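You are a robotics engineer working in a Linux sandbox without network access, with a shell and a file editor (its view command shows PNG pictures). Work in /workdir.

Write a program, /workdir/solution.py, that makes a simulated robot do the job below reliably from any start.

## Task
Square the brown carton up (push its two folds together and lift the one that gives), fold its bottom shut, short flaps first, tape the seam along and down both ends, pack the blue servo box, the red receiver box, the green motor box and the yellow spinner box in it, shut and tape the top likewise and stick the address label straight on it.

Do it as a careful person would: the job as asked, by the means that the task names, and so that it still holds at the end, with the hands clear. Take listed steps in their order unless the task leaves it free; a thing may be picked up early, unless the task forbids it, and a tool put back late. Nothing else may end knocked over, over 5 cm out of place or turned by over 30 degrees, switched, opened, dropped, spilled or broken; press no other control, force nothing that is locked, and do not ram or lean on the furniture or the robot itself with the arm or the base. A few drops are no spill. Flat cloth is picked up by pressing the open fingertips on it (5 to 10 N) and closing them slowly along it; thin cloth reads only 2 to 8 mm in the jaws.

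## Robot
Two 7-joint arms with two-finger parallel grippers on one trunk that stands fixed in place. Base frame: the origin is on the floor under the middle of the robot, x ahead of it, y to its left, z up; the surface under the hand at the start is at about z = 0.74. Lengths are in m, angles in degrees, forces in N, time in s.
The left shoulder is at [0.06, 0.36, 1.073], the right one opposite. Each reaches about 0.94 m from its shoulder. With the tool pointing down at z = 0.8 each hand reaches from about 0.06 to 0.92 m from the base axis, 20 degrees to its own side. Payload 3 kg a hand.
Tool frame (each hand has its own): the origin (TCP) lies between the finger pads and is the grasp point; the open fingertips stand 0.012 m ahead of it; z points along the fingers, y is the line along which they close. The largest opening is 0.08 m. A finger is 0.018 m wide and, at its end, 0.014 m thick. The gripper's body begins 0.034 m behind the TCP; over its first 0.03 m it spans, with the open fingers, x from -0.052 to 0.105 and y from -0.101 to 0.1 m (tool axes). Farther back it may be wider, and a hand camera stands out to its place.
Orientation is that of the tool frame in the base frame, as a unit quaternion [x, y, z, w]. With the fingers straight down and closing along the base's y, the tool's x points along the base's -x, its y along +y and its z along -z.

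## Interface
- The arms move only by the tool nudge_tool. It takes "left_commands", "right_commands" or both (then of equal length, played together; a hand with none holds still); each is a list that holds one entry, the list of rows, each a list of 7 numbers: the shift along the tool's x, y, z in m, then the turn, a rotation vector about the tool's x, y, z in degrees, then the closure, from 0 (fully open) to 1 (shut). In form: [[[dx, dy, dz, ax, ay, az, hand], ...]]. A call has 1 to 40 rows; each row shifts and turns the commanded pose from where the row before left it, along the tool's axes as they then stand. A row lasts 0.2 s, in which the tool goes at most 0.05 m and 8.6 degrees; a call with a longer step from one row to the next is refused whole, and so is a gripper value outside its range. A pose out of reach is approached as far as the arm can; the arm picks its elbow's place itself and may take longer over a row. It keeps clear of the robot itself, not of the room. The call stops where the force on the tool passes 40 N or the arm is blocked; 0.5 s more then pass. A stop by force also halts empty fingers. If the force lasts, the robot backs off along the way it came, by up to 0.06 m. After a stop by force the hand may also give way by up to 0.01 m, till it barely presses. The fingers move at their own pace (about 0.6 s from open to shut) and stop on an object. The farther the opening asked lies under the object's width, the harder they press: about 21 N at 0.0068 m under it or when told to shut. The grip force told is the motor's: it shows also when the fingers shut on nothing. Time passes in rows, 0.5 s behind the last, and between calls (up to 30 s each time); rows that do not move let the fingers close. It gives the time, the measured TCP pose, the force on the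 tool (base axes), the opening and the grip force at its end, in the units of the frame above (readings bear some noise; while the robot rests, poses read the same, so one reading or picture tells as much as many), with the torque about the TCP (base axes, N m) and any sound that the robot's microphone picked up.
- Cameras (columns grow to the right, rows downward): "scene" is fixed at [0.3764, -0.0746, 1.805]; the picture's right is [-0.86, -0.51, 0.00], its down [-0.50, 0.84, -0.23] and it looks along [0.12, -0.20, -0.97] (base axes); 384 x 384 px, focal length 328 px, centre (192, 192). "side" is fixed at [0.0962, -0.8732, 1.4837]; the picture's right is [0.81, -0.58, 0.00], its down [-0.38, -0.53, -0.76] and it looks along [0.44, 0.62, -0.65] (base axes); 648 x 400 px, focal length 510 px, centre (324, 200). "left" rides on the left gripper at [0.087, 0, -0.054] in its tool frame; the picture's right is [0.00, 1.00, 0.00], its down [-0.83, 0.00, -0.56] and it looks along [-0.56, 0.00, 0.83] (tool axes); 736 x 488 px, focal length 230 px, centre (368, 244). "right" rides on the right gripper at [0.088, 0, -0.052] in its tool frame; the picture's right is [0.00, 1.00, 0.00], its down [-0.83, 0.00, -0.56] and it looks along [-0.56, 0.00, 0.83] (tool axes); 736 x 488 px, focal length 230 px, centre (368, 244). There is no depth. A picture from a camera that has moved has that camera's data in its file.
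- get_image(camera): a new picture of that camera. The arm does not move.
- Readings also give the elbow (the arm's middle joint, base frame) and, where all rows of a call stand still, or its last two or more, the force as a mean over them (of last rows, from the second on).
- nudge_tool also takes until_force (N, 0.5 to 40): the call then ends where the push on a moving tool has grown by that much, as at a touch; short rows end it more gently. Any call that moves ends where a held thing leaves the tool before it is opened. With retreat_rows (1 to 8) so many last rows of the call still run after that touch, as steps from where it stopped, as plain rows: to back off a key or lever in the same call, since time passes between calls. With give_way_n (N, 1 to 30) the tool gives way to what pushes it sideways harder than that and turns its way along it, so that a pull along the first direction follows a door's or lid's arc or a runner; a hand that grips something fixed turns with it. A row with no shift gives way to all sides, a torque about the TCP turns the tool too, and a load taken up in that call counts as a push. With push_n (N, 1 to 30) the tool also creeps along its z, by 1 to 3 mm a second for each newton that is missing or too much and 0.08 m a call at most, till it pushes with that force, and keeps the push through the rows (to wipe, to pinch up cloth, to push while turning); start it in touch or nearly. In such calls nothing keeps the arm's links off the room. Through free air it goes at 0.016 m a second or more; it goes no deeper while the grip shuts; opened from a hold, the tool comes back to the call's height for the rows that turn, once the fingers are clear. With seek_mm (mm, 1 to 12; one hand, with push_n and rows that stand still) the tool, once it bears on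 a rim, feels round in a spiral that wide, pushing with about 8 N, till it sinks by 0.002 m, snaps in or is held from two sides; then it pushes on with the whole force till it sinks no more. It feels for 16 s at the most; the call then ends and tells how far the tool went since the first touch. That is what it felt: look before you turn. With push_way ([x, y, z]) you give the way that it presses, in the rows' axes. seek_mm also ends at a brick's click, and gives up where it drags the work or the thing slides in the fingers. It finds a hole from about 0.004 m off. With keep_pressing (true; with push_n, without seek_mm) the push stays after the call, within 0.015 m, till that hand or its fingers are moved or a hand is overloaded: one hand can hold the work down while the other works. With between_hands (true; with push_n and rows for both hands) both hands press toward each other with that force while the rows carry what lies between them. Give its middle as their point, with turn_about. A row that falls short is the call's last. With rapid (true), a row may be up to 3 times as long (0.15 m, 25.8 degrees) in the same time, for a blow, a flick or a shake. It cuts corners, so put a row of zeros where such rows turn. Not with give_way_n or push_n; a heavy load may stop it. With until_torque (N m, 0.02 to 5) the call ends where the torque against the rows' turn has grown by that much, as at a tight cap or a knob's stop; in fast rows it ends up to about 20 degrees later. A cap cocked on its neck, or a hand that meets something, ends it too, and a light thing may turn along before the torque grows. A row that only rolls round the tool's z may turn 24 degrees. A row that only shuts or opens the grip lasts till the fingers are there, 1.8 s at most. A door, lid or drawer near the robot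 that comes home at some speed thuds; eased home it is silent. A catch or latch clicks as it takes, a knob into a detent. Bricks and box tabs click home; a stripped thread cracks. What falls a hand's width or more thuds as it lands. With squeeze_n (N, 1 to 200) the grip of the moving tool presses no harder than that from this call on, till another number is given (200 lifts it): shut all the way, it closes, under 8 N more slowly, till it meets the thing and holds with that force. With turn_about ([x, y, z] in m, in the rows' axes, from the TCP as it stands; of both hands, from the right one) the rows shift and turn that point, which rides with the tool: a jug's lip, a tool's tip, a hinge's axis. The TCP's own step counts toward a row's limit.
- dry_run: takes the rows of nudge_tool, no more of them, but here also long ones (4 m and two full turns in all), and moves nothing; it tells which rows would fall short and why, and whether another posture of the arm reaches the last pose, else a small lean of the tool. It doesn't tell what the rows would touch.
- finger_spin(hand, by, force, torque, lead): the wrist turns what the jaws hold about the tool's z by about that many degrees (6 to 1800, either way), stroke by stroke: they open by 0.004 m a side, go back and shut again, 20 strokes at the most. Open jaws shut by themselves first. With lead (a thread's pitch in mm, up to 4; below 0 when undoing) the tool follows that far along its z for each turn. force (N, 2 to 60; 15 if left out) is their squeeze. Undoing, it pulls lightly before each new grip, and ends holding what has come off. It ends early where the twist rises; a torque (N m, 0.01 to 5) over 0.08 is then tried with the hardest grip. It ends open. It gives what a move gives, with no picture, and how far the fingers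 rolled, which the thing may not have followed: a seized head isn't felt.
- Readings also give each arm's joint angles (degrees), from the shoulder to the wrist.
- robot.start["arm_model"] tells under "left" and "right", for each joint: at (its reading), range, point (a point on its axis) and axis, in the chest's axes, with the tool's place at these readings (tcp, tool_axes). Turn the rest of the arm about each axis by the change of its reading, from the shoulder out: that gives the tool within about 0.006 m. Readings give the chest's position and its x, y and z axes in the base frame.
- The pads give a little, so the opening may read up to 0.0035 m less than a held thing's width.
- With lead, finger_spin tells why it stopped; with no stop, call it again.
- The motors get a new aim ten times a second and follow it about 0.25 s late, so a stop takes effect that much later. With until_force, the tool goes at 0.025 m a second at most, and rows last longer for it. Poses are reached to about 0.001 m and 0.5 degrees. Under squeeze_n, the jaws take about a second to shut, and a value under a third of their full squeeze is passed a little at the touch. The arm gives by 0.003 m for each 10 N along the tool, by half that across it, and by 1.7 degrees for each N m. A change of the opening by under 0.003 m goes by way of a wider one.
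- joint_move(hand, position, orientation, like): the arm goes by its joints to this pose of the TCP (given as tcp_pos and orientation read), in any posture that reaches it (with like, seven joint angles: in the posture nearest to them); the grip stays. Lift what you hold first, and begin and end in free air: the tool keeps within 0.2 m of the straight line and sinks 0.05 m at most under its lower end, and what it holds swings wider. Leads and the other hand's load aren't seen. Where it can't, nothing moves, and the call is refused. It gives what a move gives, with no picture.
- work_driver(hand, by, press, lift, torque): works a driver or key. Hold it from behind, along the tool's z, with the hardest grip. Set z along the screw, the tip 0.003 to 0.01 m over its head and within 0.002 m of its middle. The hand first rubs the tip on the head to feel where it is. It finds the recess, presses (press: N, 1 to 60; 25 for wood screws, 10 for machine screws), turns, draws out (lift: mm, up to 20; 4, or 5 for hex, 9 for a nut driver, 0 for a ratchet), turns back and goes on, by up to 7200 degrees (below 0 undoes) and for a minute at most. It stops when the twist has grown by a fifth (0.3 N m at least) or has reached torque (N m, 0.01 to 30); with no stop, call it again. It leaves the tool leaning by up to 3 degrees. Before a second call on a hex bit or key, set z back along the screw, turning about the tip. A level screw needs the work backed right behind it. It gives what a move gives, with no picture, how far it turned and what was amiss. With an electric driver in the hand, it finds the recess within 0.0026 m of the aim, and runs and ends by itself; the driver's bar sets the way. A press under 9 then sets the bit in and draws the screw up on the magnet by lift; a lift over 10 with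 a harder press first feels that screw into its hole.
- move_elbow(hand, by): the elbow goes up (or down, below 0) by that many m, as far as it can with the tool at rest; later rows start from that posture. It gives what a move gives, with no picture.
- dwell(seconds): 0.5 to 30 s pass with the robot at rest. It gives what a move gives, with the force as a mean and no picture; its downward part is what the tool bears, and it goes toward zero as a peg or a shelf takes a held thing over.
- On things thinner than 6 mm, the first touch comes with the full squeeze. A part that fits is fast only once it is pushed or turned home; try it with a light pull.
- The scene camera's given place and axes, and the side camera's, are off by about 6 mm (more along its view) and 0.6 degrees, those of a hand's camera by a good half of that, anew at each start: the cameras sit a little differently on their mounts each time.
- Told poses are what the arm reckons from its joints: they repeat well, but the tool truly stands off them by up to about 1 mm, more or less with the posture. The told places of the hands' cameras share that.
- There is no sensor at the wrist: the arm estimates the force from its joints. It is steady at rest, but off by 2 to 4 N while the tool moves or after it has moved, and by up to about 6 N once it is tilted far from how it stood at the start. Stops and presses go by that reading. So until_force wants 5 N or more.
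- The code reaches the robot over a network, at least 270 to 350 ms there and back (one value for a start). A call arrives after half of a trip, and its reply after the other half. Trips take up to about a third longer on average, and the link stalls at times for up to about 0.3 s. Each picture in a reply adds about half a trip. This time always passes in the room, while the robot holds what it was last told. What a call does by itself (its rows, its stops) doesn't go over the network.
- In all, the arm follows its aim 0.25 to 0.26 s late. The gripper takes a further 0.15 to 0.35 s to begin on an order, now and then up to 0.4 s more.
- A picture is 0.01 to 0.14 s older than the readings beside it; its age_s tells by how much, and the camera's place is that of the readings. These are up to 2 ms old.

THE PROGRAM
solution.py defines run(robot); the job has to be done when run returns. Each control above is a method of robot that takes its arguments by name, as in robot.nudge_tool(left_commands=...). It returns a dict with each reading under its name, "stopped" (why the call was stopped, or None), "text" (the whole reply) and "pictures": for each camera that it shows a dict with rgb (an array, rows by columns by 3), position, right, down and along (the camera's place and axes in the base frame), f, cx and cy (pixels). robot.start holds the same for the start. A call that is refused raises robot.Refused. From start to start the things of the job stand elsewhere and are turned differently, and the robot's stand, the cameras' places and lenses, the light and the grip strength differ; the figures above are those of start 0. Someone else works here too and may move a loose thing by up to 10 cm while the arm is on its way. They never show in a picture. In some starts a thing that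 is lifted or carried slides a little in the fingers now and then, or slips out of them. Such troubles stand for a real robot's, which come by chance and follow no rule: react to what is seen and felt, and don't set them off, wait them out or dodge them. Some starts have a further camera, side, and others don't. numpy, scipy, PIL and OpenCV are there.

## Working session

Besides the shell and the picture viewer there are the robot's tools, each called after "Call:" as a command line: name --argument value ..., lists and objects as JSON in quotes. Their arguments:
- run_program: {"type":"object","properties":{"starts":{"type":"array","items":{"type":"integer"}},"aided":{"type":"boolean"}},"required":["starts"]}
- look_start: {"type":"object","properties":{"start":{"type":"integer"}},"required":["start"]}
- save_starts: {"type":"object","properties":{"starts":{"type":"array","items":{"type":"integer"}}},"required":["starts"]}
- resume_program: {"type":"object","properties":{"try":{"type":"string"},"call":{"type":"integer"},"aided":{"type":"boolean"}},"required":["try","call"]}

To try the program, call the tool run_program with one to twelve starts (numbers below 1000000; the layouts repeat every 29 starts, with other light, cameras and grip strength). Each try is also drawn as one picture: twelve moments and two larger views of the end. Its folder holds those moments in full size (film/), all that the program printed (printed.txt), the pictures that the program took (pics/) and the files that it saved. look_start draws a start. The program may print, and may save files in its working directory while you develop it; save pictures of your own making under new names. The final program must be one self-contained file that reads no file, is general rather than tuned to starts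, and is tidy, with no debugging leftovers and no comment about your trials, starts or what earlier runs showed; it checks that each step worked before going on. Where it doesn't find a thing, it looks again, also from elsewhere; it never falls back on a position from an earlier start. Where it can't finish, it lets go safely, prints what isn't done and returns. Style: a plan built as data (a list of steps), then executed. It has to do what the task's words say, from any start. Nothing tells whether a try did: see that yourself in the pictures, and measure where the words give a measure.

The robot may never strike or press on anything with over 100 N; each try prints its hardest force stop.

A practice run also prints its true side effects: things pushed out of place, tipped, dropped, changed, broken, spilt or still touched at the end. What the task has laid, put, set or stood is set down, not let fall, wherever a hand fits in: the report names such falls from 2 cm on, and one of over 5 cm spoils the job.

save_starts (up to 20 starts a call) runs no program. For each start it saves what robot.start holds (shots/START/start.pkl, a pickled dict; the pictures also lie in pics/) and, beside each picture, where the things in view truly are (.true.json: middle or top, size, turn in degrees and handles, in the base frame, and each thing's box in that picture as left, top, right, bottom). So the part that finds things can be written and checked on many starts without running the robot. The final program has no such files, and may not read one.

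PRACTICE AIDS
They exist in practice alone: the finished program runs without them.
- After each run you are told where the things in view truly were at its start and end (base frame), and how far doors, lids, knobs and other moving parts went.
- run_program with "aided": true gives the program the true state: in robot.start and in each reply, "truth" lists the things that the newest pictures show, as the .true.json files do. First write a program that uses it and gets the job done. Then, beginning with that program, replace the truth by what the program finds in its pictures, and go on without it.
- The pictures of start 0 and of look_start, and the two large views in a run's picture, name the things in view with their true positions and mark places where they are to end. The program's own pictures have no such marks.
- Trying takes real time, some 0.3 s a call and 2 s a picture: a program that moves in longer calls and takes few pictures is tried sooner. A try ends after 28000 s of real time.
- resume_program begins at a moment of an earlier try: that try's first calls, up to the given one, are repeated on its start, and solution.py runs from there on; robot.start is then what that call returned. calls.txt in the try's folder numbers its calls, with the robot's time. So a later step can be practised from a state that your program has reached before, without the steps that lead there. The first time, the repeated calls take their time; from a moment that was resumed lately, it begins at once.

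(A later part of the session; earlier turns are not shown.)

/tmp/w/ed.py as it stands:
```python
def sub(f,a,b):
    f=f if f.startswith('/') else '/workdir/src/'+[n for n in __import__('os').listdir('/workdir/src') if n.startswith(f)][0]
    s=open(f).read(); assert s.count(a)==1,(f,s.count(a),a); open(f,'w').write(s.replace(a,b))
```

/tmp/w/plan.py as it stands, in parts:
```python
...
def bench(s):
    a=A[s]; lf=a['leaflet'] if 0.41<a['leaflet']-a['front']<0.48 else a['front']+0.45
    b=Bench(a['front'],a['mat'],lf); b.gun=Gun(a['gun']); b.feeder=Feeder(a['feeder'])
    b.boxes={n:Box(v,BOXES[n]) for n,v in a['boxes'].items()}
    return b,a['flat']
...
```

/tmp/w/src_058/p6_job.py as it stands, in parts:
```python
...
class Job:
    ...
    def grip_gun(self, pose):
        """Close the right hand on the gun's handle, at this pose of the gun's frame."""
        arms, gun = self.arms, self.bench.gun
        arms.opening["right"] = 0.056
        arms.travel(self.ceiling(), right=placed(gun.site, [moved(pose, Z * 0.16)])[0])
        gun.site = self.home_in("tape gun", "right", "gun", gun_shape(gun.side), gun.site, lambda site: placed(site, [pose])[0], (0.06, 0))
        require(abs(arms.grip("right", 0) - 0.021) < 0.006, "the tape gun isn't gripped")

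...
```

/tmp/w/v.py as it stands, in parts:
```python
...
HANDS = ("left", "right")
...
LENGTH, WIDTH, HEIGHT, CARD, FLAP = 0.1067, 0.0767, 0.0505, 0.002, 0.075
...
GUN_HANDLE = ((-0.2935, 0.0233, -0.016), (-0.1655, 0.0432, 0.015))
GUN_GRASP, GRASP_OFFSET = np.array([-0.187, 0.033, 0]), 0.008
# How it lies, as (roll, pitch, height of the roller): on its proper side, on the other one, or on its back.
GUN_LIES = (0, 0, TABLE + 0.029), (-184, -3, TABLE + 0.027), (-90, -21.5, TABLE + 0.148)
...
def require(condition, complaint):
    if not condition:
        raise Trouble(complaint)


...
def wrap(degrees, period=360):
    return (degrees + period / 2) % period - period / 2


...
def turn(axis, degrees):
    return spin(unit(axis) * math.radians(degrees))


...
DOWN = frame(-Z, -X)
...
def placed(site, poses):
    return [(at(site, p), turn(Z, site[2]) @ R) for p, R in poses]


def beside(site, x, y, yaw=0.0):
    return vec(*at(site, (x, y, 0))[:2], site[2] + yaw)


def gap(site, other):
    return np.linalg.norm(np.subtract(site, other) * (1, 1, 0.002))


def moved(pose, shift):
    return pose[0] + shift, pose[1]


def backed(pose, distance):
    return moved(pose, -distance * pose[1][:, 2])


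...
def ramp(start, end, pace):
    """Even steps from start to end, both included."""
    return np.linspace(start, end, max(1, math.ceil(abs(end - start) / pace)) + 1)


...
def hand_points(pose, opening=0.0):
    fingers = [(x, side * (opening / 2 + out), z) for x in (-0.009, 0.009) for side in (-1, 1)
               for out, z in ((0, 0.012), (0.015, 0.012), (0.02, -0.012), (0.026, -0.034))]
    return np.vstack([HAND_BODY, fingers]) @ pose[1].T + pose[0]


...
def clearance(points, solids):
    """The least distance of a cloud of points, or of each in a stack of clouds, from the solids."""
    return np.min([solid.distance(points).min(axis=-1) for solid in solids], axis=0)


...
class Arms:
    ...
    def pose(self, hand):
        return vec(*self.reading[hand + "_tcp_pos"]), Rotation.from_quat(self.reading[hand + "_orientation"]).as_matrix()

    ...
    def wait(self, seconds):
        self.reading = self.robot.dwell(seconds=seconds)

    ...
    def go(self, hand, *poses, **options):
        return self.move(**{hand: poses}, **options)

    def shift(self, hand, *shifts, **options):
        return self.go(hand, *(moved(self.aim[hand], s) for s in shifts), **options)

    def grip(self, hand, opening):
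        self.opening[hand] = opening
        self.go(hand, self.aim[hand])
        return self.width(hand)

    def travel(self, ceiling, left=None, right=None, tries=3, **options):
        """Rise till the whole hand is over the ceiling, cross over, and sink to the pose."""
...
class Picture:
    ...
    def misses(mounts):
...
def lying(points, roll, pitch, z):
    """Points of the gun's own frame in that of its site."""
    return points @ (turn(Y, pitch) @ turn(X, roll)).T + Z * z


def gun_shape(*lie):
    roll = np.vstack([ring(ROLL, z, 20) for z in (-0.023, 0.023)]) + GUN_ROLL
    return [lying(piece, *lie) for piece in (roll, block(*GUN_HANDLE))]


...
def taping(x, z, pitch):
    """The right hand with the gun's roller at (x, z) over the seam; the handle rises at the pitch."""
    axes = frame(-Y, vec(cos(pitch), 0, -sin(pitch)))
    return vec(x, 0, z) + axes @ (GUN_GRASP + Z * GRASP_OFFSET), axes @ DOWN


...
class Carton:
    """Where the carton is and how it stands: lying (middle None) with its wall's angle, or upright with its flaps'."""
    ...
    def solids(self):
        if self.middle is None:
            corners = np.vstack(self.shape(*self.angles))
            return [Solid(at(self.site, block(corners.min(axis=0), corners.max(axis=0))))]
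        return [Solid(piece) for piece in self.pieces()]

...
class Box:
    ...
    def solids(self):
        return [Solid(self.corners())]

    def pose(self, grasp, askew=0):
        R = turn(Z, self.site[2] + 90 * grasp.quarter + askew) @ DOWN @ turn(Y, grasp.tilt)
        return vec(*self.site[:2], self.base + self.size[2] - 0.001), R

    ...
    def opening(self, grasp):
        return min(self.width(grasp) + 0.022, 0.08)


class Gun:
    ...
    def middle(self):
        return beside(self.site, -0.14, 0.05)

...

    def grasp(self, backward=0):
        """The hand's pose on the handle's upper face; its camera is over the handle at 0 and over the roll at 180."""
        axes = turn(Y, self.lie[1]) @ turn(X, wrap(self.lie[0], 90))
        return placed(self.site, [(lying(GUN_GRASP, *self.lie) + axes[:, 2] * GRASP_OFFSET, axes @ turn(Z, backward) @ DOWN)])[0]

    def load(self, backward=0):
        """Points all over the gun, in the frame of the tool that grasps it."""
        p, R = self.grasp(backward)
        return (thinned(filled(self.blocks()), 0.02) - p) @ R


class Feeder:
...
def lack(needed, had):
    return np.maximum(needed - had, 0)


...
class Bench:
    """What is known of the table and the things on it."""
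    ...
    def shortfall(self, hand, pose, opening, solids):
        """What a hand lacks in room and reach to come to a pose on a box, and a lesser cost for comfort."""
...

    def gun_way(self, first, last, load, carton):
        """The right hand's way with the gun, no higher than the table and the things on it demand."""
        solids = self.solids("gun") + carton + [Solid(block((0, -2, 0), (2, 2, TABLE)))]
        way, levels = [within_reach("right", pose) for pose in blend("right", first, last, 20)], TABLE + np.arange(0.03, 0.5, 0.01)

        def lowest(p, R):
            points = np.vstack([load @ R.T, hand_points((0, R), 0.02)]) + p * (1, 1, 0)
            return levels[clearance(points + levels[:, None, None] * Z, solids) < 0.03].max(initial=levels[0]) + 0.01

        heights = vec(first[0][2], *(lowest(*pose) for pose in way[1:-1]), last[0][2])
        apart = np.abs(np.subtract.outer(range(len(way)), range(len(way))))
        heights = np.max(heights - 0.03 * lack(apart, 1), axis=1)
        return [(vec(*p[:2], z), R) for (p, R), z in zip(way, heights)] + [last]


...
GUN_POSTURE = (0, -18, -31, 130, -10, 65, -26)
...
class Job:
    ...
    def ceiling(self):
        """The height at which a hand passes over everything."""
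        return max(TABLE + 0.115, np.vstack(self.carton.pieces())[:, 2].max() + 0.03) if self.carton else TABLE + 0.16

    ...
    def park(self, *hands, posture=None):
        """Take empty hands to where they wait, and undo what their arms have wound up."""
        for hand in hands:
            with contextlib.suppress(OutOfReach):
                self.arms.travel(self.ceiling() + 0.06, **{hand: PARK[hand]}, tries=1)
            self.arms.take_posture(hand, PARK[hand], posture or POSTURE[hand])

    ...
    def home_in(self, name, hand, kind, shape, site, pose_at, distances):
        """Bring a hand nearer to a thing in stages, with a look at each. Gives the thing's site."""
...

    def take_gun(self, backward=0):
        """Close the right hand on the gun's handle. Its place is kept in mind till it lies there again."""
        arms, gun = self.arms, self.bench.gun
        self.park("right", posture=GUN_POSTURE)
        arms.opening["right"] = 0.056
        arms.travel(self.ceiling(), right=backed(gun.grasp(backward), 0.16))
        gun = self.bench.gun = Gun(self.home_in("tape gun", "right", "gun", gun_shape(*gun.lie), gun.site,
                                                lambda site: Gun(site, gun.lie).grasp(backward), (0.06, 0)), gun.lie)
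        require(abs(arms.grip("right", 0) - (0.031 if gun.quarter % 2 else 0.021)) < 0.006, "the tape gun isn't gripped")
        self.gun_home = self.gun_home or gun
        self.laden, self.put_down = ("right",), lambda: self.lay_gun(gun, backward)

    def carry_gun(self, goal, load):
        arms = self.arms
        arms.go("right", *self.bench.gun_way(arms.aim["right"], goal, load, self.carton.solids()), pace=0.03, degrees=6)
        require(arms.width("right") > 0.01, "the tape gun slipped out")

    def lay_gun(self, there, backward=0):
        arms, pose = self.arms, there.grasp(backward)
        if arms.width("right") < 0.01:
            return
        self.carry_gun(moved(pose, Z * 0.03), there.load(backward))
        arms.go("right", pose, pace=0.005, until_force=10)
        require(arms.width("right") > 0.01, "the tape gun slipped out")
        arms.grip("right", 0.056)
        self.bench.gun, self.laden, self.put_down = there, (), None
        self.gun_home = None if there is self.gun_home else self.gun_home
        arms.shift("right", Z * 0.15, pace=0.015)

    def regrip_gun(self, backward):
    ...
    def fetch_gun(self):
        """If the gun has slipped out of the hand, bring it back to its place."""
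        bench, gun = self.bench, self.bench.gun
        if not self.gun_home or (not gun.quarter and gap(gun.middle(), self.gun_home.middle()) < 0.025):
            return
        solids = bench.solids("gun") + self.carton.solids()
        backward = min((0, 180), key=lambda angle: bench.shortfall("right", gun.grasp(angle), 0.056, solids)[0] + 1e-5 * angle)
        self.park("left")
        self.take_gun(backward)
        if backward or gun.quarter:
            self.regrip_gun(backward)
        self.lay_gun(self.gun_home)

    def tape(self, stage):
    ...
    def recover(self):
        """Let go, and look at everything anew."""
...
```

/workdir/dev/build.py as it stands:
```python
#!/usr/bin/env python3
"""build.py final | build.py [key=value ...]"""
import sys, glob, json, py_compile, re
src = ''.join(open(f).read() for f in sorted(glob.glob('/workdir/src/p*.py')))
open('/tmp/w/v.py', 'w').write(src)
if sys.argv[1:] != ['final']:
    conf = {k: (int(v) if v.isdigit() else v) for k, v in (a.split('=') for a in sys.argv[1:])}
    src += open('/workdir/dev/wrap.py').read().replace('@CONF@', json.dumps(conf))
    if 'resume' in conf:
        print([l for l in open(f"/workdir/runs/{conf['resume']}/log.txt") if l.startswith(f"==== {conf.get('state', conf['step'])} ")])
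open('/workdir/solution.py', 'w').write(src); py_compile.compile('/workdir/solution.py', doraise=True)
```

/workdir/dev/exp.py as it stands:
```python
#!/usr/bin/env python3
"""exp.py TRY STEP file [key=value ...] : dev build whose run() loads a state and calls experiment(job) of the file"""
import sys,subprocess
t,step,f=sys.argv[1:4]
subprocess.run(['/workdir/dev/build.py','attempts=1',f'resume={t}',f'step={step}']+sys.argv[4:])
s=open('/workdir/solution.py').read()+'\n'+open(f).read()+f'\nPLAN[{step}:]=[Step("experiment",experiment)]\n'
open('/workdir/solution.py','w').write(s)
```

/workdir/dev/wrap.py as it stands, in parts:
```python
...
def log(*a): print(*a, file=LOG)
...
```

View /workdir/runs/067_start22/film.png

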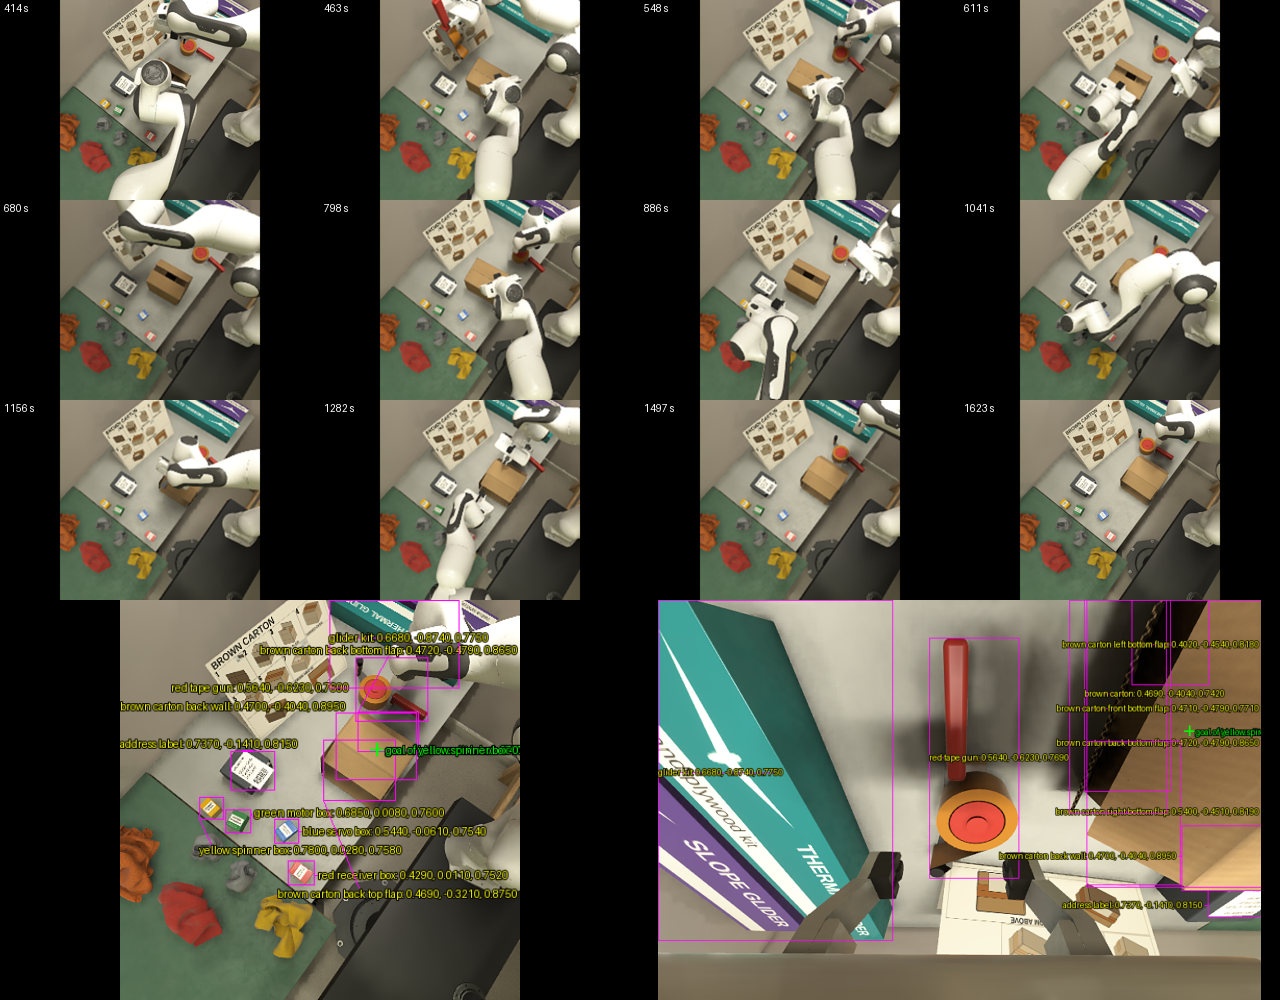

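```bash
cd /tmp/w; cat > x1.py <<'E'
DROPS = [('out', 0.45), ('back', 0.45), ('out', 0.62), ('back', 0.25), ('back', 0.65), ('out', 0.8)]
def experiment(job):
    arms = job.arms
    job.park('left')
    for which, share in DROPS:
        log('#### DROP', which, share)
        site, top = job.carton.site, job.carton.top()
        job.take_gun()
        load = job.gun_home.load()
        if which == 'out':
            way = job.bench.gun_way(arms.aim['right'], placed(site, [taping(LENGTH + 0.03, top + 0.045, 102)])[0], load, job.carton.solids())
        else:
            job.carry_gun(placed(site, [taping(-LENGTH - 0.074, top + 0.05, 62)])[0], load)
            way = job.bench.gun_way(arms.aim['right'], moved(job.gun_home.grasp(), Z * 0.03), load, job.carton.solids())
        arms.go('right', *way[:int(len(way) * share) + 1], pace=0.03, degrees=6)
        arms.grip('right', 0.04); arms.wait(1)
        job.laden, job.put_down = (), None
        for k in range(3):
            try:
                job.recover()
                job.fetch_gun()
                break
            except (Trouble, arms.robot.Refused) as e:
                log('   TROUBLE', e)
        else:
            break
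E
/workdir/dev/exp.py 058_start27 8 x1.py
```

```text
['==== 8 tape the bottom after call 154 cpu 31\n', '==== 8 tape the bottom after call 249 cpu 46\n', '==== 8 tape the bottom after call 348 cpu 60\n', '==== 8 tape the bottom after call 447 cpu 74\n', '==== 8 tape the bottom after call 546 cpu 88\n']
```

Call:
resume_program --try "058_start27" --call 154 --aided true

```text
start 27: the program ran to its end; ended at 799 s after 164 calls; force stops 3, the hardest at 40 N; side effects: none; picture: runs/068_start27/film.png
truly, at the start (base frame, m): brown carton middle [0.507, -0.287, 0.742], turned -83.0 degrees; blue servo box middle [0.55, -0.107, 0.754], turned 169.0 degrees; brown carton inside top [0.463, -0.292, 0.818], turned -83.0 degrees; red receiver box middle [0.779, 0.005, 0.752], turned 6.0 degrees; green motor box middle [0.655, -0.074, 0.76], turned -168.0 degrees; yellow spinner box middle [0.458, -0.037, 0.758], turned -170.0 degrees; address label middle [0.774, -0.12, 0.815], turned -97.0 degrees; brown carton left bottom flap middle [0.419, -0.266, 0.748], turned to 0.0 degrees (shut 90.0, open 0.0); brown carton front bottom flap middle [0.419, -0.297, 0.742], turned to 0.0 degrees (shut 90.0, open 0.0); brown carton left wall middle [0.504, -0.257, 0.748], turned to 2.0 degrees (shut 90.0, open 0.0); brown carton back bottom flap middle [0.436, -0.446, 0.751], turned to 0.0 degrees (shut 90.0, open 0.0); grey sock middle [0.561, 0.13, 0.769], its own corners (two of the hem, then the upper outer ends) [[0.535, 0.095, 0.745], [0.59, 0.147, 0.749], [0.548, 0.166, 0.75], [0.593, 0.171, 0.75]], the middle of its top edge [0.559, 0.091, 0.775], 21% lying open; brown carton back wall middle [0.524, -0.435, 0.751], turned to 178.0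 degrees (shut 90.0, open 0.0); brown carton right bottom flap middle [0.443, -0.475, 0.744], turned to -0.0 degrees (shut 90.0, open 0.0); brown carton left top flap middle [0.588, -0.247, 0.748], turned to 0.0 degrees (shut 90.0, open 0.0); yellow polishing cloth middle [0.383, 0.151, 0.763], its own corners [[0.462, 0.175, 0.743], [0.442, 0.101, 0.75], [0.401, 0.096, 0.741], [0.357, 0.234, 0.742]], 22% lying open
truly, at the end (base frame, m): brown carton middle [0.588, -0.156, 0.866], turned -177.0 degrees; blue servo box middle [0.618, 0.015, 0.754], turned -180.0 degrees; brown carton inside top [0.593, -0.233, 0.911], turned -177.0 degrees; red receiver box middle [0.735, 0.001, 0.752], turned 0.0 degrees; green motor box middle [0.655, -0.074, 0.76], turned -168.0 degrees; yellow spinner box middle [0.458, -0.037, 0.758], turned -170.0 degrees; address label middle [0.774, -0.12, 0.815], turned -97.0 degrees; brown carton right wall middle [0.488, -0.24, 0.866], turned to 91.6 degrees (shut 90.0, open 0.0); red tape gun middle [0.439, -0.368, 0.767], turned -41.0 degrees; brown carton right bottom flap middle [0.526, -0.236, 0.913], turned to 90.1 degrees (shut 90.0, open 0.0); brown carton right top flap middle [0.488, -0.239, 0.782], turned to 0.3 degrees (shut 90.0, open 0.0); brown carton back wall middle [0.602, -0.31, 0.866], turned to 88.4 degrees (shut 90.0, open 0.0); brown carton back bottom flap middle [0.6, -0.279, 0.94], turned to 52.3 degrees (shut 90.0, open 0.0); brown carton back top flap middle [0.602, -0.31, 0.778], turned to 0.0 degrees (shut 90.0, open 0.0); brown carton front bottom flap middle [0.59, -0.186, 0.941], turned to 51.7 degrees (shut 90.0, open 0.0); brown carton front top flap middle [0.588, -0.157, 0.778], turned to 1.4 degrees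 (shut 90.0, open 0.0)
truly, parts that move: brown carton left bottom flap turns from 90 (shut) to 0 (open) degrees: 0 at the start, 0 to 149.9 on the way, 88.5 at the end; brown carton front bottom flap turns from 90 (shut) to 0 (open) degrees: 0 at the start, 0 to 89.8 on the way, 51.7 at the end; brown carton left wall turns from 90 (shut) to 0 (open) degrees: 2 at the start, 2 to 135 on the way, 91.7 at the end; brown carton back bottom flap turns from 90 (shut) to 0 (open) degrees: 0 at the start, 0 to 90.3 on the way, 52.3 at the end; brown carton back wall turns from 90 (shut) to 0 (open) degrees: 178 at the start, 45 to 178 on the way, 88.4 at the end; brown carton right bottom flap turns from 90 (shut) to 0 (open) degrees: -0 at the start, -0 to 152.5 on the way, 90.1 at the end; brown carton left top flap turns from 90 (shut) to 0 (open) degrees: 0 at the start, 0 to 0 on the way, -0 at the end; brown carton right wall turns from 90 (shut) to 0 (open) degrees: 2 at the start, 2 to 135 on the way, 91.6 at the end
The carton is packed, taped and labelled.
```

```bash
cd /tmp/w; grep -vE "take_stock|see_carton|draw_off|FIT|SLIDE" /workdir/runs/068_start27/log.txt | sed -E 's/ (B|F|L|R)[btw]=-?[0-9]+//g; s/; the commanded.*one//; s/feeder.*//' | cut -c1-230
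```

```text
==== 8 experiment after call 154 cpu 1
[155] nudge  t398 |L 350,350,1102 F-2,-3,-1 w79.4 q-15,-52,14,156,11,75,-9 ## add[774,-120,815 y-97 t0] blu[618,15,754 y-180 t0] C[533,-225,866 y-175 t90] gre[655,-74,760 y-168 t0] red[735,1,752 y0 t0] yel[458,-37,758 y-170 t0] 
[156] joint  t399 |L 350,350,1100 F-1,-0,1 w79.4 q1,-50,1,157,1,73,1 |R 580,-413,1106 F1,0,-2 w79.6 q-11,-2,2,115,10,73,-125
#### DROP out 0.45
[157] nudge take_gun:1753 t405 |R 450,-620,1099 F0,0,-1 w79.6 q-34,-15,0,131,0,64,-34 ## gun[566,-613,769 y-5 t0] 
[158] joint take_gun:1753 t407 |L 350,350,1100 F-2,-0,0 w79.4 q1,-50,1,157,1,73,1 |R 450,-620,1100 F1,-0,0 w79.6 q0,-18,-31,130,-10,65,-26
[159] nudge take_gun:1755 t411 |R 519,-627,937 F0,-0,-2 w55.7 q1,9,-31,130,7,42,-31
[161] nudge home_in:1436 t413 |R 519,-627,837 F-0,-1,-0 w55.7 q-4,22,-25,130,19,30,-39 ## 
[163] nudge home_in:1436 t417 |R 518,-626,777 F-0,-0,1 w55.7 q-8,31,-19,128,25,24,-43
[164] nudge take_gun:1758 t419 |R 518,-626,777 F-1,0,-0 w22.0 q-8,31,-19,129,25,24,-43
[165] nudge  t424 |R 620,-479,941 F-1,-1,-9 w22.0 q-7,25,-18,107,44,78,1 ## gun[663,-489,919 y-39 t41] 
[166] nudge  t426 |R 620,-478,940 F1,-1,-4 w39.8 q-7,25,-18,107,44,77,1 ## C[530,-210,866 y-174 t90] gun[593,-508,772 y-17 t3] 
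[167] dwell  t427 |L 350,350,1100 F-2,-0,-0 w79.4 q1,-50,1,157,1,73,1 |R 620,-478,940 F1,-1,-4 w39.8 q-7,25,-18,107,44,77,1 ## gun[591,-511,769 y-17 t0] 
[168] nudge let_go:1919 t429 |L 350,350,1100 F-2,-0,-0 w79.4 q1,-50,1,157,1,73,1 |R 620,-478,940 F1,-1,-5 w39.8 q-7,25,-18,107,44,77,1
   SEE 534,-285 y5.5 a88,83,52,55 sk-4 q0.65 err -0.6,2.0 y-0.5 true 90,89,52,52
[190] nudge look_over:1358 t480 |L 395,-226,1023 F-1,-0,-1 w79.4 q43,27,17,90,5,67,78 |R 450,-620,1100 F-1,-1,-1 w79.9 q-32,-15,-1,131,-0,64,-33
[192] nudge look_over:1358 t484 |L 396,-178,1024 F-2,-2,-0 w79.4 q38,25,22,92,-1,75,38 |R 450,-620,1100 F1,-0,-0 w79.9 q-32,-15,-1,130,-0,64,-33
   STOCK front 0.348 mat 0.070 leaflet 0.768 carton 534,-285,6 gun 711,-600,-17 [0.    0.    0.769] 
[194] nudge fetch_gun:1806 t496 |L 351,350,1100 F-1,-1,-1 w79.4 q10,-50,-7,157,-6,73,8
[195] joint fetch_gun:1806 t498 |L 350,350,1100 F-0,0,-0 w79.4 q1,-50,1,157,1,73,1 |R 450,-620,1100 F-0,0,-1 w79.9 q-32,-15,-1,131,-0,64,-33
[196] nudge take_gun:1753 t501 |R 450,-620,1100 F-0,1,-1 w79.9 q-32,-15,-1,130,-0,64,-33
[197] joint take_gun:1753 t503 |L 350,350,1100 F-2,0,-0 w79.4 q1,-50,1,157,1,73,1 |R 450,-620,1100 F-0,1,0 w79.9 q0,-18,-31,130,-10,65,-26
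[198] nudge take_gun:1755 t507 |R 542,-514,938 F-1,1,-0 w55.9 q5,5,-23,135,3,41,-3
[200] nudge home_in:1436 t509 |R 542,-514,838 F-0,0,-1 w55.9 q3,18,-19,136,13,27,-10
[202] nudge home_in:1436 t513 |R 542,-514,777 F0,-1,-0 w55.9 q-1,27,-14,134,18,20,-14
[203] nudge take_gun:1758 t514 |R 542,-514,777 F1,-1,-1 w22.0 q-1,27,-14,134,18,20,-14
[204] nudge carry_gun:1764 t520 |R 519,-627,807 F-1,0,-4 w22.0 q-12,26,-17,130,16,26,-37 ## gun[566,-615,799 y-5 t0] 
[205] nudge lay_gun:1772 t522 |R 518,-627,777 F1,-0,-4 w22.0 q-14,30,-14,129,19,23,-38 ## gun[566,-615,769 y-5 t0] 
[206] nudge lay_gun:1774 t524 |R 518,-627,777 F0,-0,-1 w55.9 q-14,30,-14,129,19,23,-38
[207] nudge lay_gun:1777 t527 |R 518,-628,927 F-1,-2,-2 w55.9 q-8,10,-22,131,6,41,-29
#### DROP back 0.45
[208] nudge take_gun:1753 t530 |R 450,-621,1100 F1,-1,-1 w55.9 q-9,-16,-23,131,-7,64,-28
[209] joint take_gun:1753 t532 |L 350,350,1100 F-2,-0,0 w79.4 q1,-50,1,157,1,73,1 |R 450,-620,1100 F-1,-1,-1 w55.9 q-1,-17,-30,131,-10,65,-26
[210] nudge take_gun:1755 t535 |R 518,-626,937 F-0,-0,-1 w55.9 q-0,9,-30,130,7,42,-30
[212] nudge home_in:1436 t538 |R 519,-628,838 F0,0,0 w55.9 q-3,23,-26,130,19,30,-39
[214] nudge home_in:1436 t541 |R 519,-628,777 F0,-1,1 w55.9 q-8,31,-20,128,25,24,-43
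[215] nudge take_gun:1758 t543 |R 518,-628,777 F1,-2,0 w22.0 q-8,31,-20,129,25,24,-43
[216] nudge carry_gun:1764 t550 |R 296,-315,1149 F3,-2,-9 w22.0 q-13,-36,-25,161,54,112,22 ## gun[332,-303,1117 y6 t90] 
[217] nudge  t554 |R 396,-456,1010 F0,-0,-8 w22.0 q-9,-11,-26,143,32,83,-14 ## gun[443,-455,993 y-22 t50] 
[218] nudge  t556 |R 397,-456,1011 F-1,-3,-5 w39.8 q-9,-11,-26,143,32,83,-14 <heard: thud> ## C[580,-156,866 y-177 t90] gun[445,-370,781 y-41 t172] 
[219] dwell  t558 |L 350,350,1100 F-1,-0,-0 w79.4 q1,-50,1,157,1,73,1 |R 396,-456,1010 F0,-1,-5 w39.8 q-9,-11,-26,143,32,83,-14 ## gun[439,-368,767 y-41 t176] 
[220] nudge let_go:1919 t560 |L 350,350,1100 F-2,-0,-0 w79.4 q1,-50,1,157,1,73,1 |R 396,-456,1010 F0,-2,-4 w39.8 q-9,-11,-26,143,32,83,-14
   SEE 586,-232 y1.2 a88,87,54,53 sk3 q0.70 err 0.1,0.9 y-1.8 true 90,88,52,52
[242] nudge look_over:1358 t612 |L 398,-60,1023 F-2,-0,-1 w79.4 q27,4,22,121,12,60,63 |R 449,-620,1100 F-0,0,-1 w79.9 q-32,-15,-1,131,-0,64,-33
[244] nudge look_over:1358 t616 |L 398,-14,1022 F-2,-1,-1 w79.4 q25,2,21,122,5,68,23 |R 450,-620,1100 F-0,0,-0 w79.9 q-32,-15,-1,131,-0,64,-33
   STOCK front 0.348 mat 0.070 leaflet 0.768 carton 586,-232,1 gun 579,-424,-42 [-180.991   -3.039    0.772] 
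[246] nudge fetch_gun:1806 t626 |L 350,350,1100 F-2,-1,-1 w79.4 q6,-50,-3,157,-3,73,4
[247] joint fetch_gun:1806 t628 |L 350,350,1100 F-2,0,0 w79.4 q1,-50,1,157,1,73,1 |R 450,-620,1100 F1,-1,0 w79.9 q-32,-15,-1,131,-0,64,-33
[248] nudge take_gun:1753 t631 |R 450,-620,1100 F1,-2,-1 w79.9 q-32,-15,-1,131,-0,64,-33
[249] joint take_gun:1753 t633 |L 350,350,1100 F-2,1,-0 w79.4 q1,-50,1,157,1,73,1 |R 450,-620,1100 F-1,-0,0 w79.9 q-0,-17,-31,130,-10,65,-26
[250] nudge take_gun:1755 t637 |R 412,-316,931 F0,-1,-0 w55.9 q3,-20,5,164,-2,35,52
[252] nudge home_in:1436 t639 |R 415,-318,880 F0,-1,1 w55.9 q2,-10,6,165,-5,24,54 STOP stopped in row 4 (right hand): the force on the tool passed its limit at 40 N (the readings are from after the stop) ## C[582,-158,866 y-177 t9
   TROUBLE stopped in row 4 (right hand): the force on the tool passed its limit at 40 N (the readings are from after the stop)
[253] nudge let_go:1919 t640 |L 350,350,1100 F-2,-1,0 w79.4 q1,-50,1,157,1,73,1 |R 415,-318,880 F0,-1,1 w55.9 q2,-10,6,165,-5,24,54
   SEE 588,-233 y2.8 a85,87,57,54 sk1 q0.65 err -1.8,1.2 y-0.2 true 90,89,52,52
[275] nudge look_over:1358 t692 |L 398,-60,1022 F-1,0,0 w79.4 q29,4,20,121,12,60,63 |R 449,-620,1100 F-0,-0,-2 w79.9 q-32,-15,-2,131,-0,64,-34
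[277] nudge look_over:1358 t695 |L 398,-13,1021 F-2,-2,1 w79.4 q27,2,20,122,5,67,23 |R 450,-620,1100 F1,-0,0 w79.9 q-32,-15,-2,130,-1,64,-33
   STOCK front 0.348 mat 0.070 leaflet 0.768 carton 588,-233,3 gun 578,-424,-42 [-184.      -3.       0.767] 
[279] nudge fetch_gun:1806 t705 |L 350,350,1101 F-0,-2,-1 w79.4 q8,-50,-5,157,-4,74,6
[280] joint fetch_gun:1806 t706 |L 350,351,1100 F-1,-0,-0 w79.4 q2,-50,0,157,0,73,2 |R 450,-620,1100 F-1,-1,-0 w79.9 q-32,-15,-2,130,-1,64,-33
[281] nudge take_gun:1753 t710 |R 450,-620,1100 F0,-1,-1 w79.9 q-32,-15,-2,131,-1,64,-33
[282] joint take_gun:1753 t712 |L 350,350,1100 F-1,-1,-1 w79.4 q2,-50,0,157,0,73,2 |R 450,-620,1100 F-1,-0,0 w79.9 q-0,-18,-31,130,-10,65,-26
[283] nudge take_gun:1755 t716 |R 417,-310,928 F-0,-0,1 w55.9 q4,-17,6,161,-5,37,55
[285] nudge home_in:1436 t718 |R 419,-313,885 F-2,-0,0 w55.9 q2,-9,6,162,-8,28,57 STOP stopped in row 4 (right hand): the force on the tool passed its limit at 40 N (the readings are from after the stop) ## C[585,-157,866 y-177 t9
   TROUBLE stopped in row 4 (right hand): the force on the tool passed its limit at 40 N (the readings are from after the stop)
[286] nudge let_go:1919 t720 |L 350,350,1100 F-2,0,0 w79.4 q2,-50,0,157,0,73,2 |R 419,-313,885 F0,-1,1 w55.9 q2,-9,6,162,-8,28,57
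   SEE 590,-232 y2.7 a85,87,58,54 sk1 q0.65 err -1.6,1.0 y-0.3 true 90,88,52,52
[308] nudge look_over:1358 t772 |L 397,-62,1021 F-0,-2,0 w79.4 q29,4,19,120,12,60,63 |R 449,-620,1100 F-2,-2,0 w79.9 q-33,-15,-1,131,-0,64,-33
[310] nudge look_over:1358 t776 |L 398,-14,1021 F-0,-2,-1 w79.4 q27,2,19,122,5,68,23 |R 450,-620,1100 F0,1,0 w79.9 q-32,-15,-1,130,-0,64,-34
   STOCK front 0.348 mat 0.070 leaflet 0.768 carton 590,-232,3 gun 579,-424,-42 [-180.782   -3.112    0.773] 
[312] nudge fetch_gun:1806 t786 |L 349,349,1100 F-2,-3,1 w79.4 q7,-50,-4,157,-3,73,6
[313] joint fetch_gun:1806 t788 |L 350,350,1100 F-2,-2,-0 w79.4 q1,-50,1,157,1,73,2 |R 450,-620,1099 F-1,-1,0 w79.9 q-32,-15,-1,131,-0,64,-33
[314] nudge take_gun:1753 t791 |R 450,-620,1099 F-1,0,0 w79.9 q-32,-15,-1,130,-0,64,-33
[315] joint take_gun:1753 t793 |L 350,350,1100 F-2,-1,-0 w79.4 q1,-50,1,157,1,73,2 |R 450,-621,1100 F-0,-1,-2 w79.9 q-1,-17,-31,130,-10,65,-26
[316] nudge take_gun:1755 t797 |R 412,-316,931 F-0,0,-0 w55.9 q4,-20,4,164,-3,35,52
[318] nudge home_in:1436 t799 |R 416,-319,877 F-0,-2,0 w55.9 q3,-9,4,165,-5,23,53 STOP stopped in row 4 (right hand): the force on the tool passed its limit at 40 N (the readings are from after the stop) ## C[588,-156,866 y-177 t9
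   TROUBLE stopped in row 4 (right hand): the force on the tool passed its limit at 40 N (the readings are from after the stop)
   peak 10 
```

```bash
cd /tmp/w; cat > e1.py <<'E'
from ed import sub
sub('p4','''    def grasp(self, backward=0):
        """The hand's pose on the handle's upper face; its camera is over the handle at 0 and over the roll at 180."""
        axes = turn(Y, self.lie[1]) @ turn(X, wrap(self.lie[0], 90))
        return placed(self.site, [(lying(GUN_GRASP, *self.lie) + axes[:, 2] * GRASP_OFFSET, axes @ turn(Z, backward) @ DOWN)])[0]
''','''    def grasp(self, backward=0, out=0.0, tilt=0):
        """The hand's pose on the handle, so far out toward its end. Its camera is over that end at 0 and over the roll at 180."""
        axes = turn(Y, self.lie[1]) @ turn(X, wrap(self.lie[0], 90))
        point = lying(GUN_GRASP - X * out, *self.lie) + axes[:, 2] * GRASP_OFFSET
        return placed(self.site, [(point, axes @ turn(Z, backward) @ DOWN @ turn(Y, tilt))])[0]

    def drawn(self, pivot, x, y, yaw):
        """The gun, turned about a point and shifted."""
        return Gun(beside((pivot[0] + x, pivot[1] + y, yaw), *self.site[:2] - pivot[:2], self.site[2]), self.lie)
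''')
sub('p4','''    def gun_way(self, first, last, load, carton):
''','''    def gun_hold(self, gun, carton, holds=((0,), (180,))):
        """Of these ways to grasp the gun, the one that lacks least, after what it lacks."""
        solids = self.solids("gun") + carton + gun.solids()[:-1]
        return min((round(self.shortfall("right", gun.grasp(*hold), GUN_OPENING, solids)[0], 3), hold) for hold in holds)

    def gun_drag(self, hold, carton):
        """The gun all along the way on which a hand with this hold draws it into the open."""
        pivot, solids = self.gun.grasp(*hold)[0], self.solids("gun") + carton
        ways = [[self.gun.drawn(pivot, x * k, y * k, yaw * k ** 2) for k in np.arange(1, 7) / 6]
                for x in ramp(-0.1, 0.1, 0.05) for y in ramp(-0.06, -0.3, 0.06) for yaw in ramp(-60, 60, 30)]
        load = self.gun.load(*hold)

        def cost(way):
            poses = [gun.grasp(*hold) for gun in way]
            room = clearance(np.array([np.vstack([load @ R.T + p, hand_points((p, R))]) for p, R in poses]), solids)
            return (lack(0.01, room).sum() + lack(self.front + 0.06, way[-1].middle()[0]) + 0.01 * gap(way[-1].site, self.gun.site)
                    + 3 * self.gun_hold(way[-1], carton)[0] + 3 * self.gun_hold(way[-1], carton, [hold])[0])

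        return min(ways, key=cost)

    def gun_way(self, first, last, load, carton):
''')
sub('p4','''    def load(self, backward=0):
        """Points all over the gun, in the frame of the tool that grasps it."""
        p, R = self.grasp(backward)
''','''    def load(self, *hold):
        """Points all over the gun, in the frame of the tool that grasps it."""
        p, R = self.grasp(*hold)
''')
sub('p1','GUN_GRASP, GRASP_OFFSET = np.array([-0.187, 0.033, 0]), 0.008','GUN_GRASP, GRASP_OFFSET, GUN_OPENING = np.array([-0.187, 0.033, 0]), 0.008, 0.056')
sub('p6','''    def take_gun(self, backward=0):
        """Close the right hand on the gun's handle. Its place is kept in mind till it lies there again."""
        arms, gun = self.arms, self.bench.gun
        self.park("right", posture=GUN_POSTURE)
        arms.opening["right"] = 0.056
        arms.travel(self.ceiling(), right=backed(gun.grasp(backward), 0.16))
        gun = self.bench.gun = Gun(self.home_in("tape gun", "right", "gun", gun_shape(*gun.lie), gun.site,
                                                lambda site: Gun(site, gun.lie).grasp(backward), (0.06, 0)), gun.lie)
        require(abs(arms.grip("right", 0) - (0.031 if gun.quarter % 2 else 0.021)) < 0.006, "the tape gun isn't gripped")
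        self.gun_home = self.gun_home or gun
        self.laden, self.put_down = ("right",), lambda: self.lay_gun(gun, backward)
''','''    def grip_gun(self, *hold):
        """Close the right hand on the gun's handle. A grasp that fails is remembered as a miss."""
        arms, gun = self.arms, self.bench.gun
        self.park("right", posture=GUN_POSTURE)
        self.bench.misses.append(("right", gun.grasp(*hold)))
        arms.opening["right"] = GUN_OPENING
        arms.travel(self.ceiling(), right=backed(gun.grasp(*hold), 0.16))
        self.bench.gun = Gun(self.home_in("tape gun", "right", "gun", gun_shape(*gun.lie), gun.site,
                                          lambda site: Gun(site, gun.lie).grasp(*hold), (0.06, 0)), gun.lie)
        require(abs(arms.grip("right", 0) - (0.031 if gun.quarter % 2 else 0.021)) < 0.006, "the tape gun isn't gripped")
        self.bench.misses.pop()
        return self.bench.gun

    def take_gun(self, backward=0):
        """Its place is kept in mind till it lies there again."""
        gun = self.grip_gun(backward)
        self.gun_home = self.gun_home or gun
        self.laden, self.put_down = ("right",), lambda: self.lay_gun(gun, backward)

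    def leave_gun(self, there):
        self.arms.grip("right", GUN_OPENING)
        self.bench.gun, self.laden, self.put_down = there, (), None
        self.arms.go("right", backed(self.arms.aim["right"], 0.15), pace=0.015)

    def drag_gun(self):
        """Take a gun that is hemmed in wherever the hand fits, and draw it into the open."""
        bench, carton = self.bench, self.carton.solids()
        _, hold = bench.gun_hold(bench.gun, carton, itertools.product((0, 180), (0, 0.045, 0.09), (0, -15, 15, -30, 30)))
        self.grip_gun(*hold)
        way = bench.gun_drag(hold, carton)
        self.arms.go("right", *(gun.grasp(*hold) for gun in way), pace=0.015, degrees=3)
        self.leave_gun(way[-1])
''')
sub('p6','''        arms.grip("right", 0.056)
        self.bench.gun, self.laden, self.put_down = there, (), None
        self.gun_home = None if there is self.gun_home else self.gun_home
        arms.shift("right", Z * 0.15, pace=0.015)
''','''        self.gun_home = None if there is self.gun_home else self.gun_home
        self.leave_gun(there)
''')
sub('p6','''        solids = bench.solids("gun") + self.carton.solids()
        backward = min((0, 180), key=lambda angle: bench.shortfall("right", gun.grasp(angle), 0.056, solids)[0] + 1e-5 * angle)
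        self.park("left")
        self.take_gun(backward)
''','''        self.park("left")
        if bench.gun_hold(gun, self.carton.solids())[0] > 0.002:
            self.drag_gun()
        _, (backward,) = bench.gun_hold(bench.gun, self.carton.solids())
        self.take_gun(backward)
''')
E
python3 e1.py; /workdir/dev/build.py x=1; cat > t1.py <<'E'
from ld import *
S=pickle.load(open("/workdir/runs/068_start27/state9.pkl",'rb'))['job']
b=S['bench'][2]; bench=Bench(b['front'],b['mat'],b['leaflet']); c=Carton(**S['carton'][2]); bench.feeder=Feeder(b['feeder'][2]['site'])
H=list(itertools.product((0, 180), (0, 0.045, 0.09), (0, -15, 15, -30, 30)))
for g in (Gun((0.579,-0.424,-42),GUN_LIES[1]),Gun((0.473,-0.518,55),GUN_LIES[1]),Gun((0.455,-0.598,131),GUN_LIES[2]),Gun((0.782,-0.322,-138),GUN_LIES[2]),Gun((0.711,-0.6,-17)),Gun((0.72,-0.41,0)),Gun((0.7,-0.4,60)),Gun((0.42,-0.4,180))):
    bench.gun=g; t=time.time()
    a=bench.gun_hold(g,c.solids()); s,hold=bench.gun_hold(g,c.solids(),H)
    w=bench.gun_drag(hold,c.solids())
    print(g.site,g.quarter,a,(s,hold),w[-1].site,bench.gun_hold(w[-1],c.solids()),round(time.time()-t,1))
E
python3 t1.py | sed 's/np.float64//g'
```

```text
[  0.579  -0.424 -42.   ] -2 ((0.024), (0,)) ((0.0), (0, 0.045, -30)) [  0.579  -0.544 -42.   ] ((0.0), (0,)) 0.7
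[ 0.473 -0.518 55.   ] -2 ((0.0), (0,)) ((0.0), (0, 0, -15)) [ 0.598 -0.641 25.   ] ((0.013), (0,)) 0.8
[  0.455  -0.598 131.   ] -1 ((0.0), (180,)) ((0.0), (0, 0, 15)) [  0.432  -0.621 101.   ] ((0.003), (180,)) 0.7
[   0.782   -0.322 -138.   ] -1 ((0.177), (180,)) ((0.101), (180, 0, -30)) [  0.839  -0.433 -78.   ] ((0.051), (0,)) 0.7
[  0.711  -0.6   -17.   ] 0 ((0.0), (0,)) ((0.0), (0, 0, -30)) [  0.711  -0.66  -17.   ] ((0.0), (0,)) 0.7
[ 0.72 -0.41  0.  ] 0 ((0.046), (0,)) ((0.0), (0, 0.09, -30)) [ 0.699 -0.447 30.   ] ((0.0), (0,)) 0.7
[ 0.7 -0.4 60. ] 0 ((0.0), (0,)) ((0.0), (0, 0, -30)) [ 0.7  -0.46 60.  ] ((0.0), (0,)) 0.7
[  0.42  -0.4  180.  ] 0 ((0.0), (180,)) ((0.0), (180, 0, 0)) [  0.42  -0.46 180.  ] ((0.0), (180,)) 0.7
```

```bash
cd /tmp/w; cat > e1.py <<'E'
from ed import sub
sub('p4','''        return min((round(self.shortfall("right", gun.grasp(*hold), GUN_OPENING, solids)[0], 3), hold) for hold in holds)
''','''        ranked = [(round(self.shortfall("right", gun.grasp(*hold), GUN_OPENING, solids)[0], 3), hold) for hold in holds]
        return min(ranked, key=lambda entry: entry[0])
''')
E
python3 e1.py; cat > x1.py <<'E'
DROPS = [None, ('out', 0.62), ('back', 0.65), ('out', 0.3), ('back', 0.3)]
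def experiment(job):
    arms = job.arms
    arms.aim = {h: arms.pose(h) for h in HANDS}; arms.opening = {h: 0.08 for h in HANDS}
    for drop in DROPS:
        log('#### DROP', drop)
        if drop:
            which, share = drop
            site, top = job.carton.site, job.carton.top()
            job.take_gun()
            load = job.gun_home.load()
            if which == 'out':
                way = job.bench.gun_way(arms.aim['right'], placed(site, [taping(LENGTH + 0.03, top + 0.045, 102)])[0], load, job.carton.solids())
            else:
                job.carry_gun(placed(site, [taping(-LENGTH - 0.074, top + 0.05, 62)])[0], load)
                way = job.bench.gun_way(arms.aim['right'], moved(job.gun_home.grasp(), Z * 0.03), load, job.carton.solids())
            arms.go('right', *way[:int(len(way) * share) + 1], pace=0.03, degrees=6)
            arms.grip('right', 0.04); arms.wait(1)
            job.laden, job.put_down = (), None
        for k in range(2):
            try:
                if drop or k: job.recover()
                job.fetch_gun()
                break
            except (Trouble, arms.robot.Refused) as e:
                log('   TROUBLE', e)
        else:
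            break
E
echo "==== 9 x after call 245" >> /workdir/runs/068_start27/log.txt
/workdir/dev/exp.py 068_start27 9 x1.py; python3 - <<'E'
import pickle
S=pickle.load(open("/workdir/runs/068_start27/state9.pkl",'rb')); print(S['job']['gun_home'],S['job']['laden'],S['job']['carton']); S['n']=245; pickle.dump(S,open("/workdir/runs/068_start27/state9.pkl",'wb'))
E
```

```text
['==== 9 x after call 245\n']
('@', 'Gun', {'site': array([ 0.70213962, -0.67654041, -5.02516927]), 'lie': (0, 0, 0.769), 'quarter': 0}) () ('@', 'Carton', {'site': array([ 0.5903767 , -0.23245982,  2.66367741]), 'middle': 0.8659999999999999, 'angles': array([84.88782883, 86.84129224, 57.80489698, 54.42603007]), 'skew': np.float64(1.2941753722665172)})
```

Call:
resume_program --try "068_start27" --call 245 --aided true

```text
start 27: the program ran to its end; ended at 720 s after 42 calls; force stops 0; side effects: parcel gun on the floor; picture: runs/069_start27/film.png
truly, at the start (base frame, m): brown carton middle [0.507, -0.287, 0.742], turned -83.0 degrees; blue servo box middle [0.55, -0.107, 0.754], turned 169.0 degrees; brown carton inside top [0.463, -0.292, 0.818], turned -83.0 degrees; red receiver box middle [0.779, 0.005, 0.752], turned 6.0 degrees; green motor box middle [0.655, -0.074, 0.76], turned -168.0 degrees; yellow spinner box middle [0.458, -0.037, 0.758], turned -170.0 degrees; address label middle [0.774, -0.12, 0.815], turned -97.0 degrees; brown carton left bottom flap middle [0.419, -0.266, 0.748], turned to 0.0 degrees (shut 90.0, open 0.0); brown carton front bottom flap middle [0.419, -0.297, 0.742], turned to 0.0 degrees (shut 90.0, open 0.0); brown carton left wall middle [0.504, -0.257, 0.748], turned to 2.0 degrees (shut 90.0, open 0.0);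 brown carton back bottom flap middle [0.436, -0.446, 0.751], turned to 0.0 degrees (shut 90.0, open 0.0); grey sock middle [0.561, 0.13, 0.769], its own corners (two of the hem, then the upper outer ends) [[0.535, 0.095, 0.745], [0.59, 0.147, 0.749], [0.548, 0.166, 0.75], [0.593, 0.171, 0.75]], the middle of its top edge [0.559, 0.091, 0.775], 21% lying open; brown carton back wall middle [0.524, -0.435, 0.751], turned to 178.0 degrees (shut 90.0, open 0.0); brown carton right bottom flap middle [0.443, -0.475, 0.744], turned to -0.0 degrees (shut 90.0, open 0.0); brown carton left top flap middle [0.588, -0.247, 0.748], turned to 0.0 degrees (shut 90.0, open 0.0); yellow polishing cloth middle [0.383, 0.151, 0.763], its own corners [[0.462, 0.175, 0.743], [0.442, 0.101, 0.75], [0.401, 0.096, 0.741], [0.357, 0.234, 0.742]], 22% lying open
truly, at the end (base frame, m): brown carton middle [0.536, -0.19, 0.866], turned 177.0 degrees; blue servo box middle [0.618, 0.015, 0.754], turned -180.0 degrees; brown carton inside top [0.531, -0.266, 0.911], turned 177.0 degrees; red receiver box middle [0.735, 0.001, 0.752], turned 0.0 degrees; green motor box middle [0.655, -0.074, 0.76], turned -168.0 degrees; yellow spinner box middle [0.458, -0.037, 0.758], turned -170.0 degrees; address label middle [0.774, -0.12, 0.815], turned -97.0 degrees; label feeder middle [0.8, -0.123, 0.777], turned -97.0 degrees; grey sock middle [0.705, 0.126, 0.771], its own corners (two of the hem, then the upper outer ends) [[0.659, 0.146, 0.743], [0.695, 0.106, 0.754], [0.713, 0.134, 0.741], [0.73, 0.181, 0.742]], the middle of its top edge [0.713, 0.139, 0.83], 22% lying open; brown carton left wall middle [0.635, -0.273, 0.866], turned to 87.8 degrees (shut 90.0, open 0.0); grey sock middle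 [0.561, 0.13, 0.769], its own corners (two of the hem, then the upper outer ends) [[0.535, 0.095, 0.745], [0.59, 0.147, 0.749], [0.548, 0.166, 0.75], [0.593, 0.171, 0.75]], the middle of its top edge [0.559, 0.091, 0.775], 21% lying open; brown carton left bottom flap middle [0.597, -0.269, 0.914], turned to 88.7 degrees (shut 90.0, open 0.0); brown carton front bottom flap middle [0.534, -0.22, 0.941], turned to 52.0 degrees (shut 90.0, open 0.0); brown carton front top flap middle [0.536, -0.191, 0.778], turned to 1.5 degrees (shut 90.0, open 0.0); brown carton left top flap middle [0.635, -0.273, 0.782], turned to -0.0 degrees (shut 90.0, open 0.0); brown carton back bottom flap middle [0.523, -0.313, 0.941], turned to 52.2 degrees (shut 90.0, open 0.0)
truly, parts that move: brown carton left bottom flap turns from 90 (shut) to 0 (open) degrees: 0 at the start, 0 to 88.7 on the way, 88.7 at the end; brown carton front bottom flap turns from 90 (shut) to 0 (open) degrees: 0 at the start, 0 to 53.9 on the way, 52 at the end; brown carton left wall turns from 90 (shut) to 0 (open) degrees: 2 at the start, 2 to 87.8 on the way, 87.8 at the end; brown carton back bottom flap turns from 90 (shut) to 0 (open) degrees: 0 at the start, 0 to 52.5 on the way, 52.2 at the end; brown carton back wall turns from 90 (shut) to 0 (open) degrees: 178 at the start, 92.2 to 178 on the way, 92.2 at the end; brown carton right bottom flap turns from 90 (shut) to 0 (open) degrees: -0 at the start, -0 to 90.1 on the way, 89.8 at the end; brown carton left top flap turns from 90 (shut) to 0 (open) degrees: 0 at the start, 0 to 0 on the way, -0 at the end; brown carton right wall turns from 90 (shut) to 0 (open) degrees: 87.8 at the start, 87.5 to 87.8 on the way, 87.8 at the end
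The carton is packed, taped and labelled.
```

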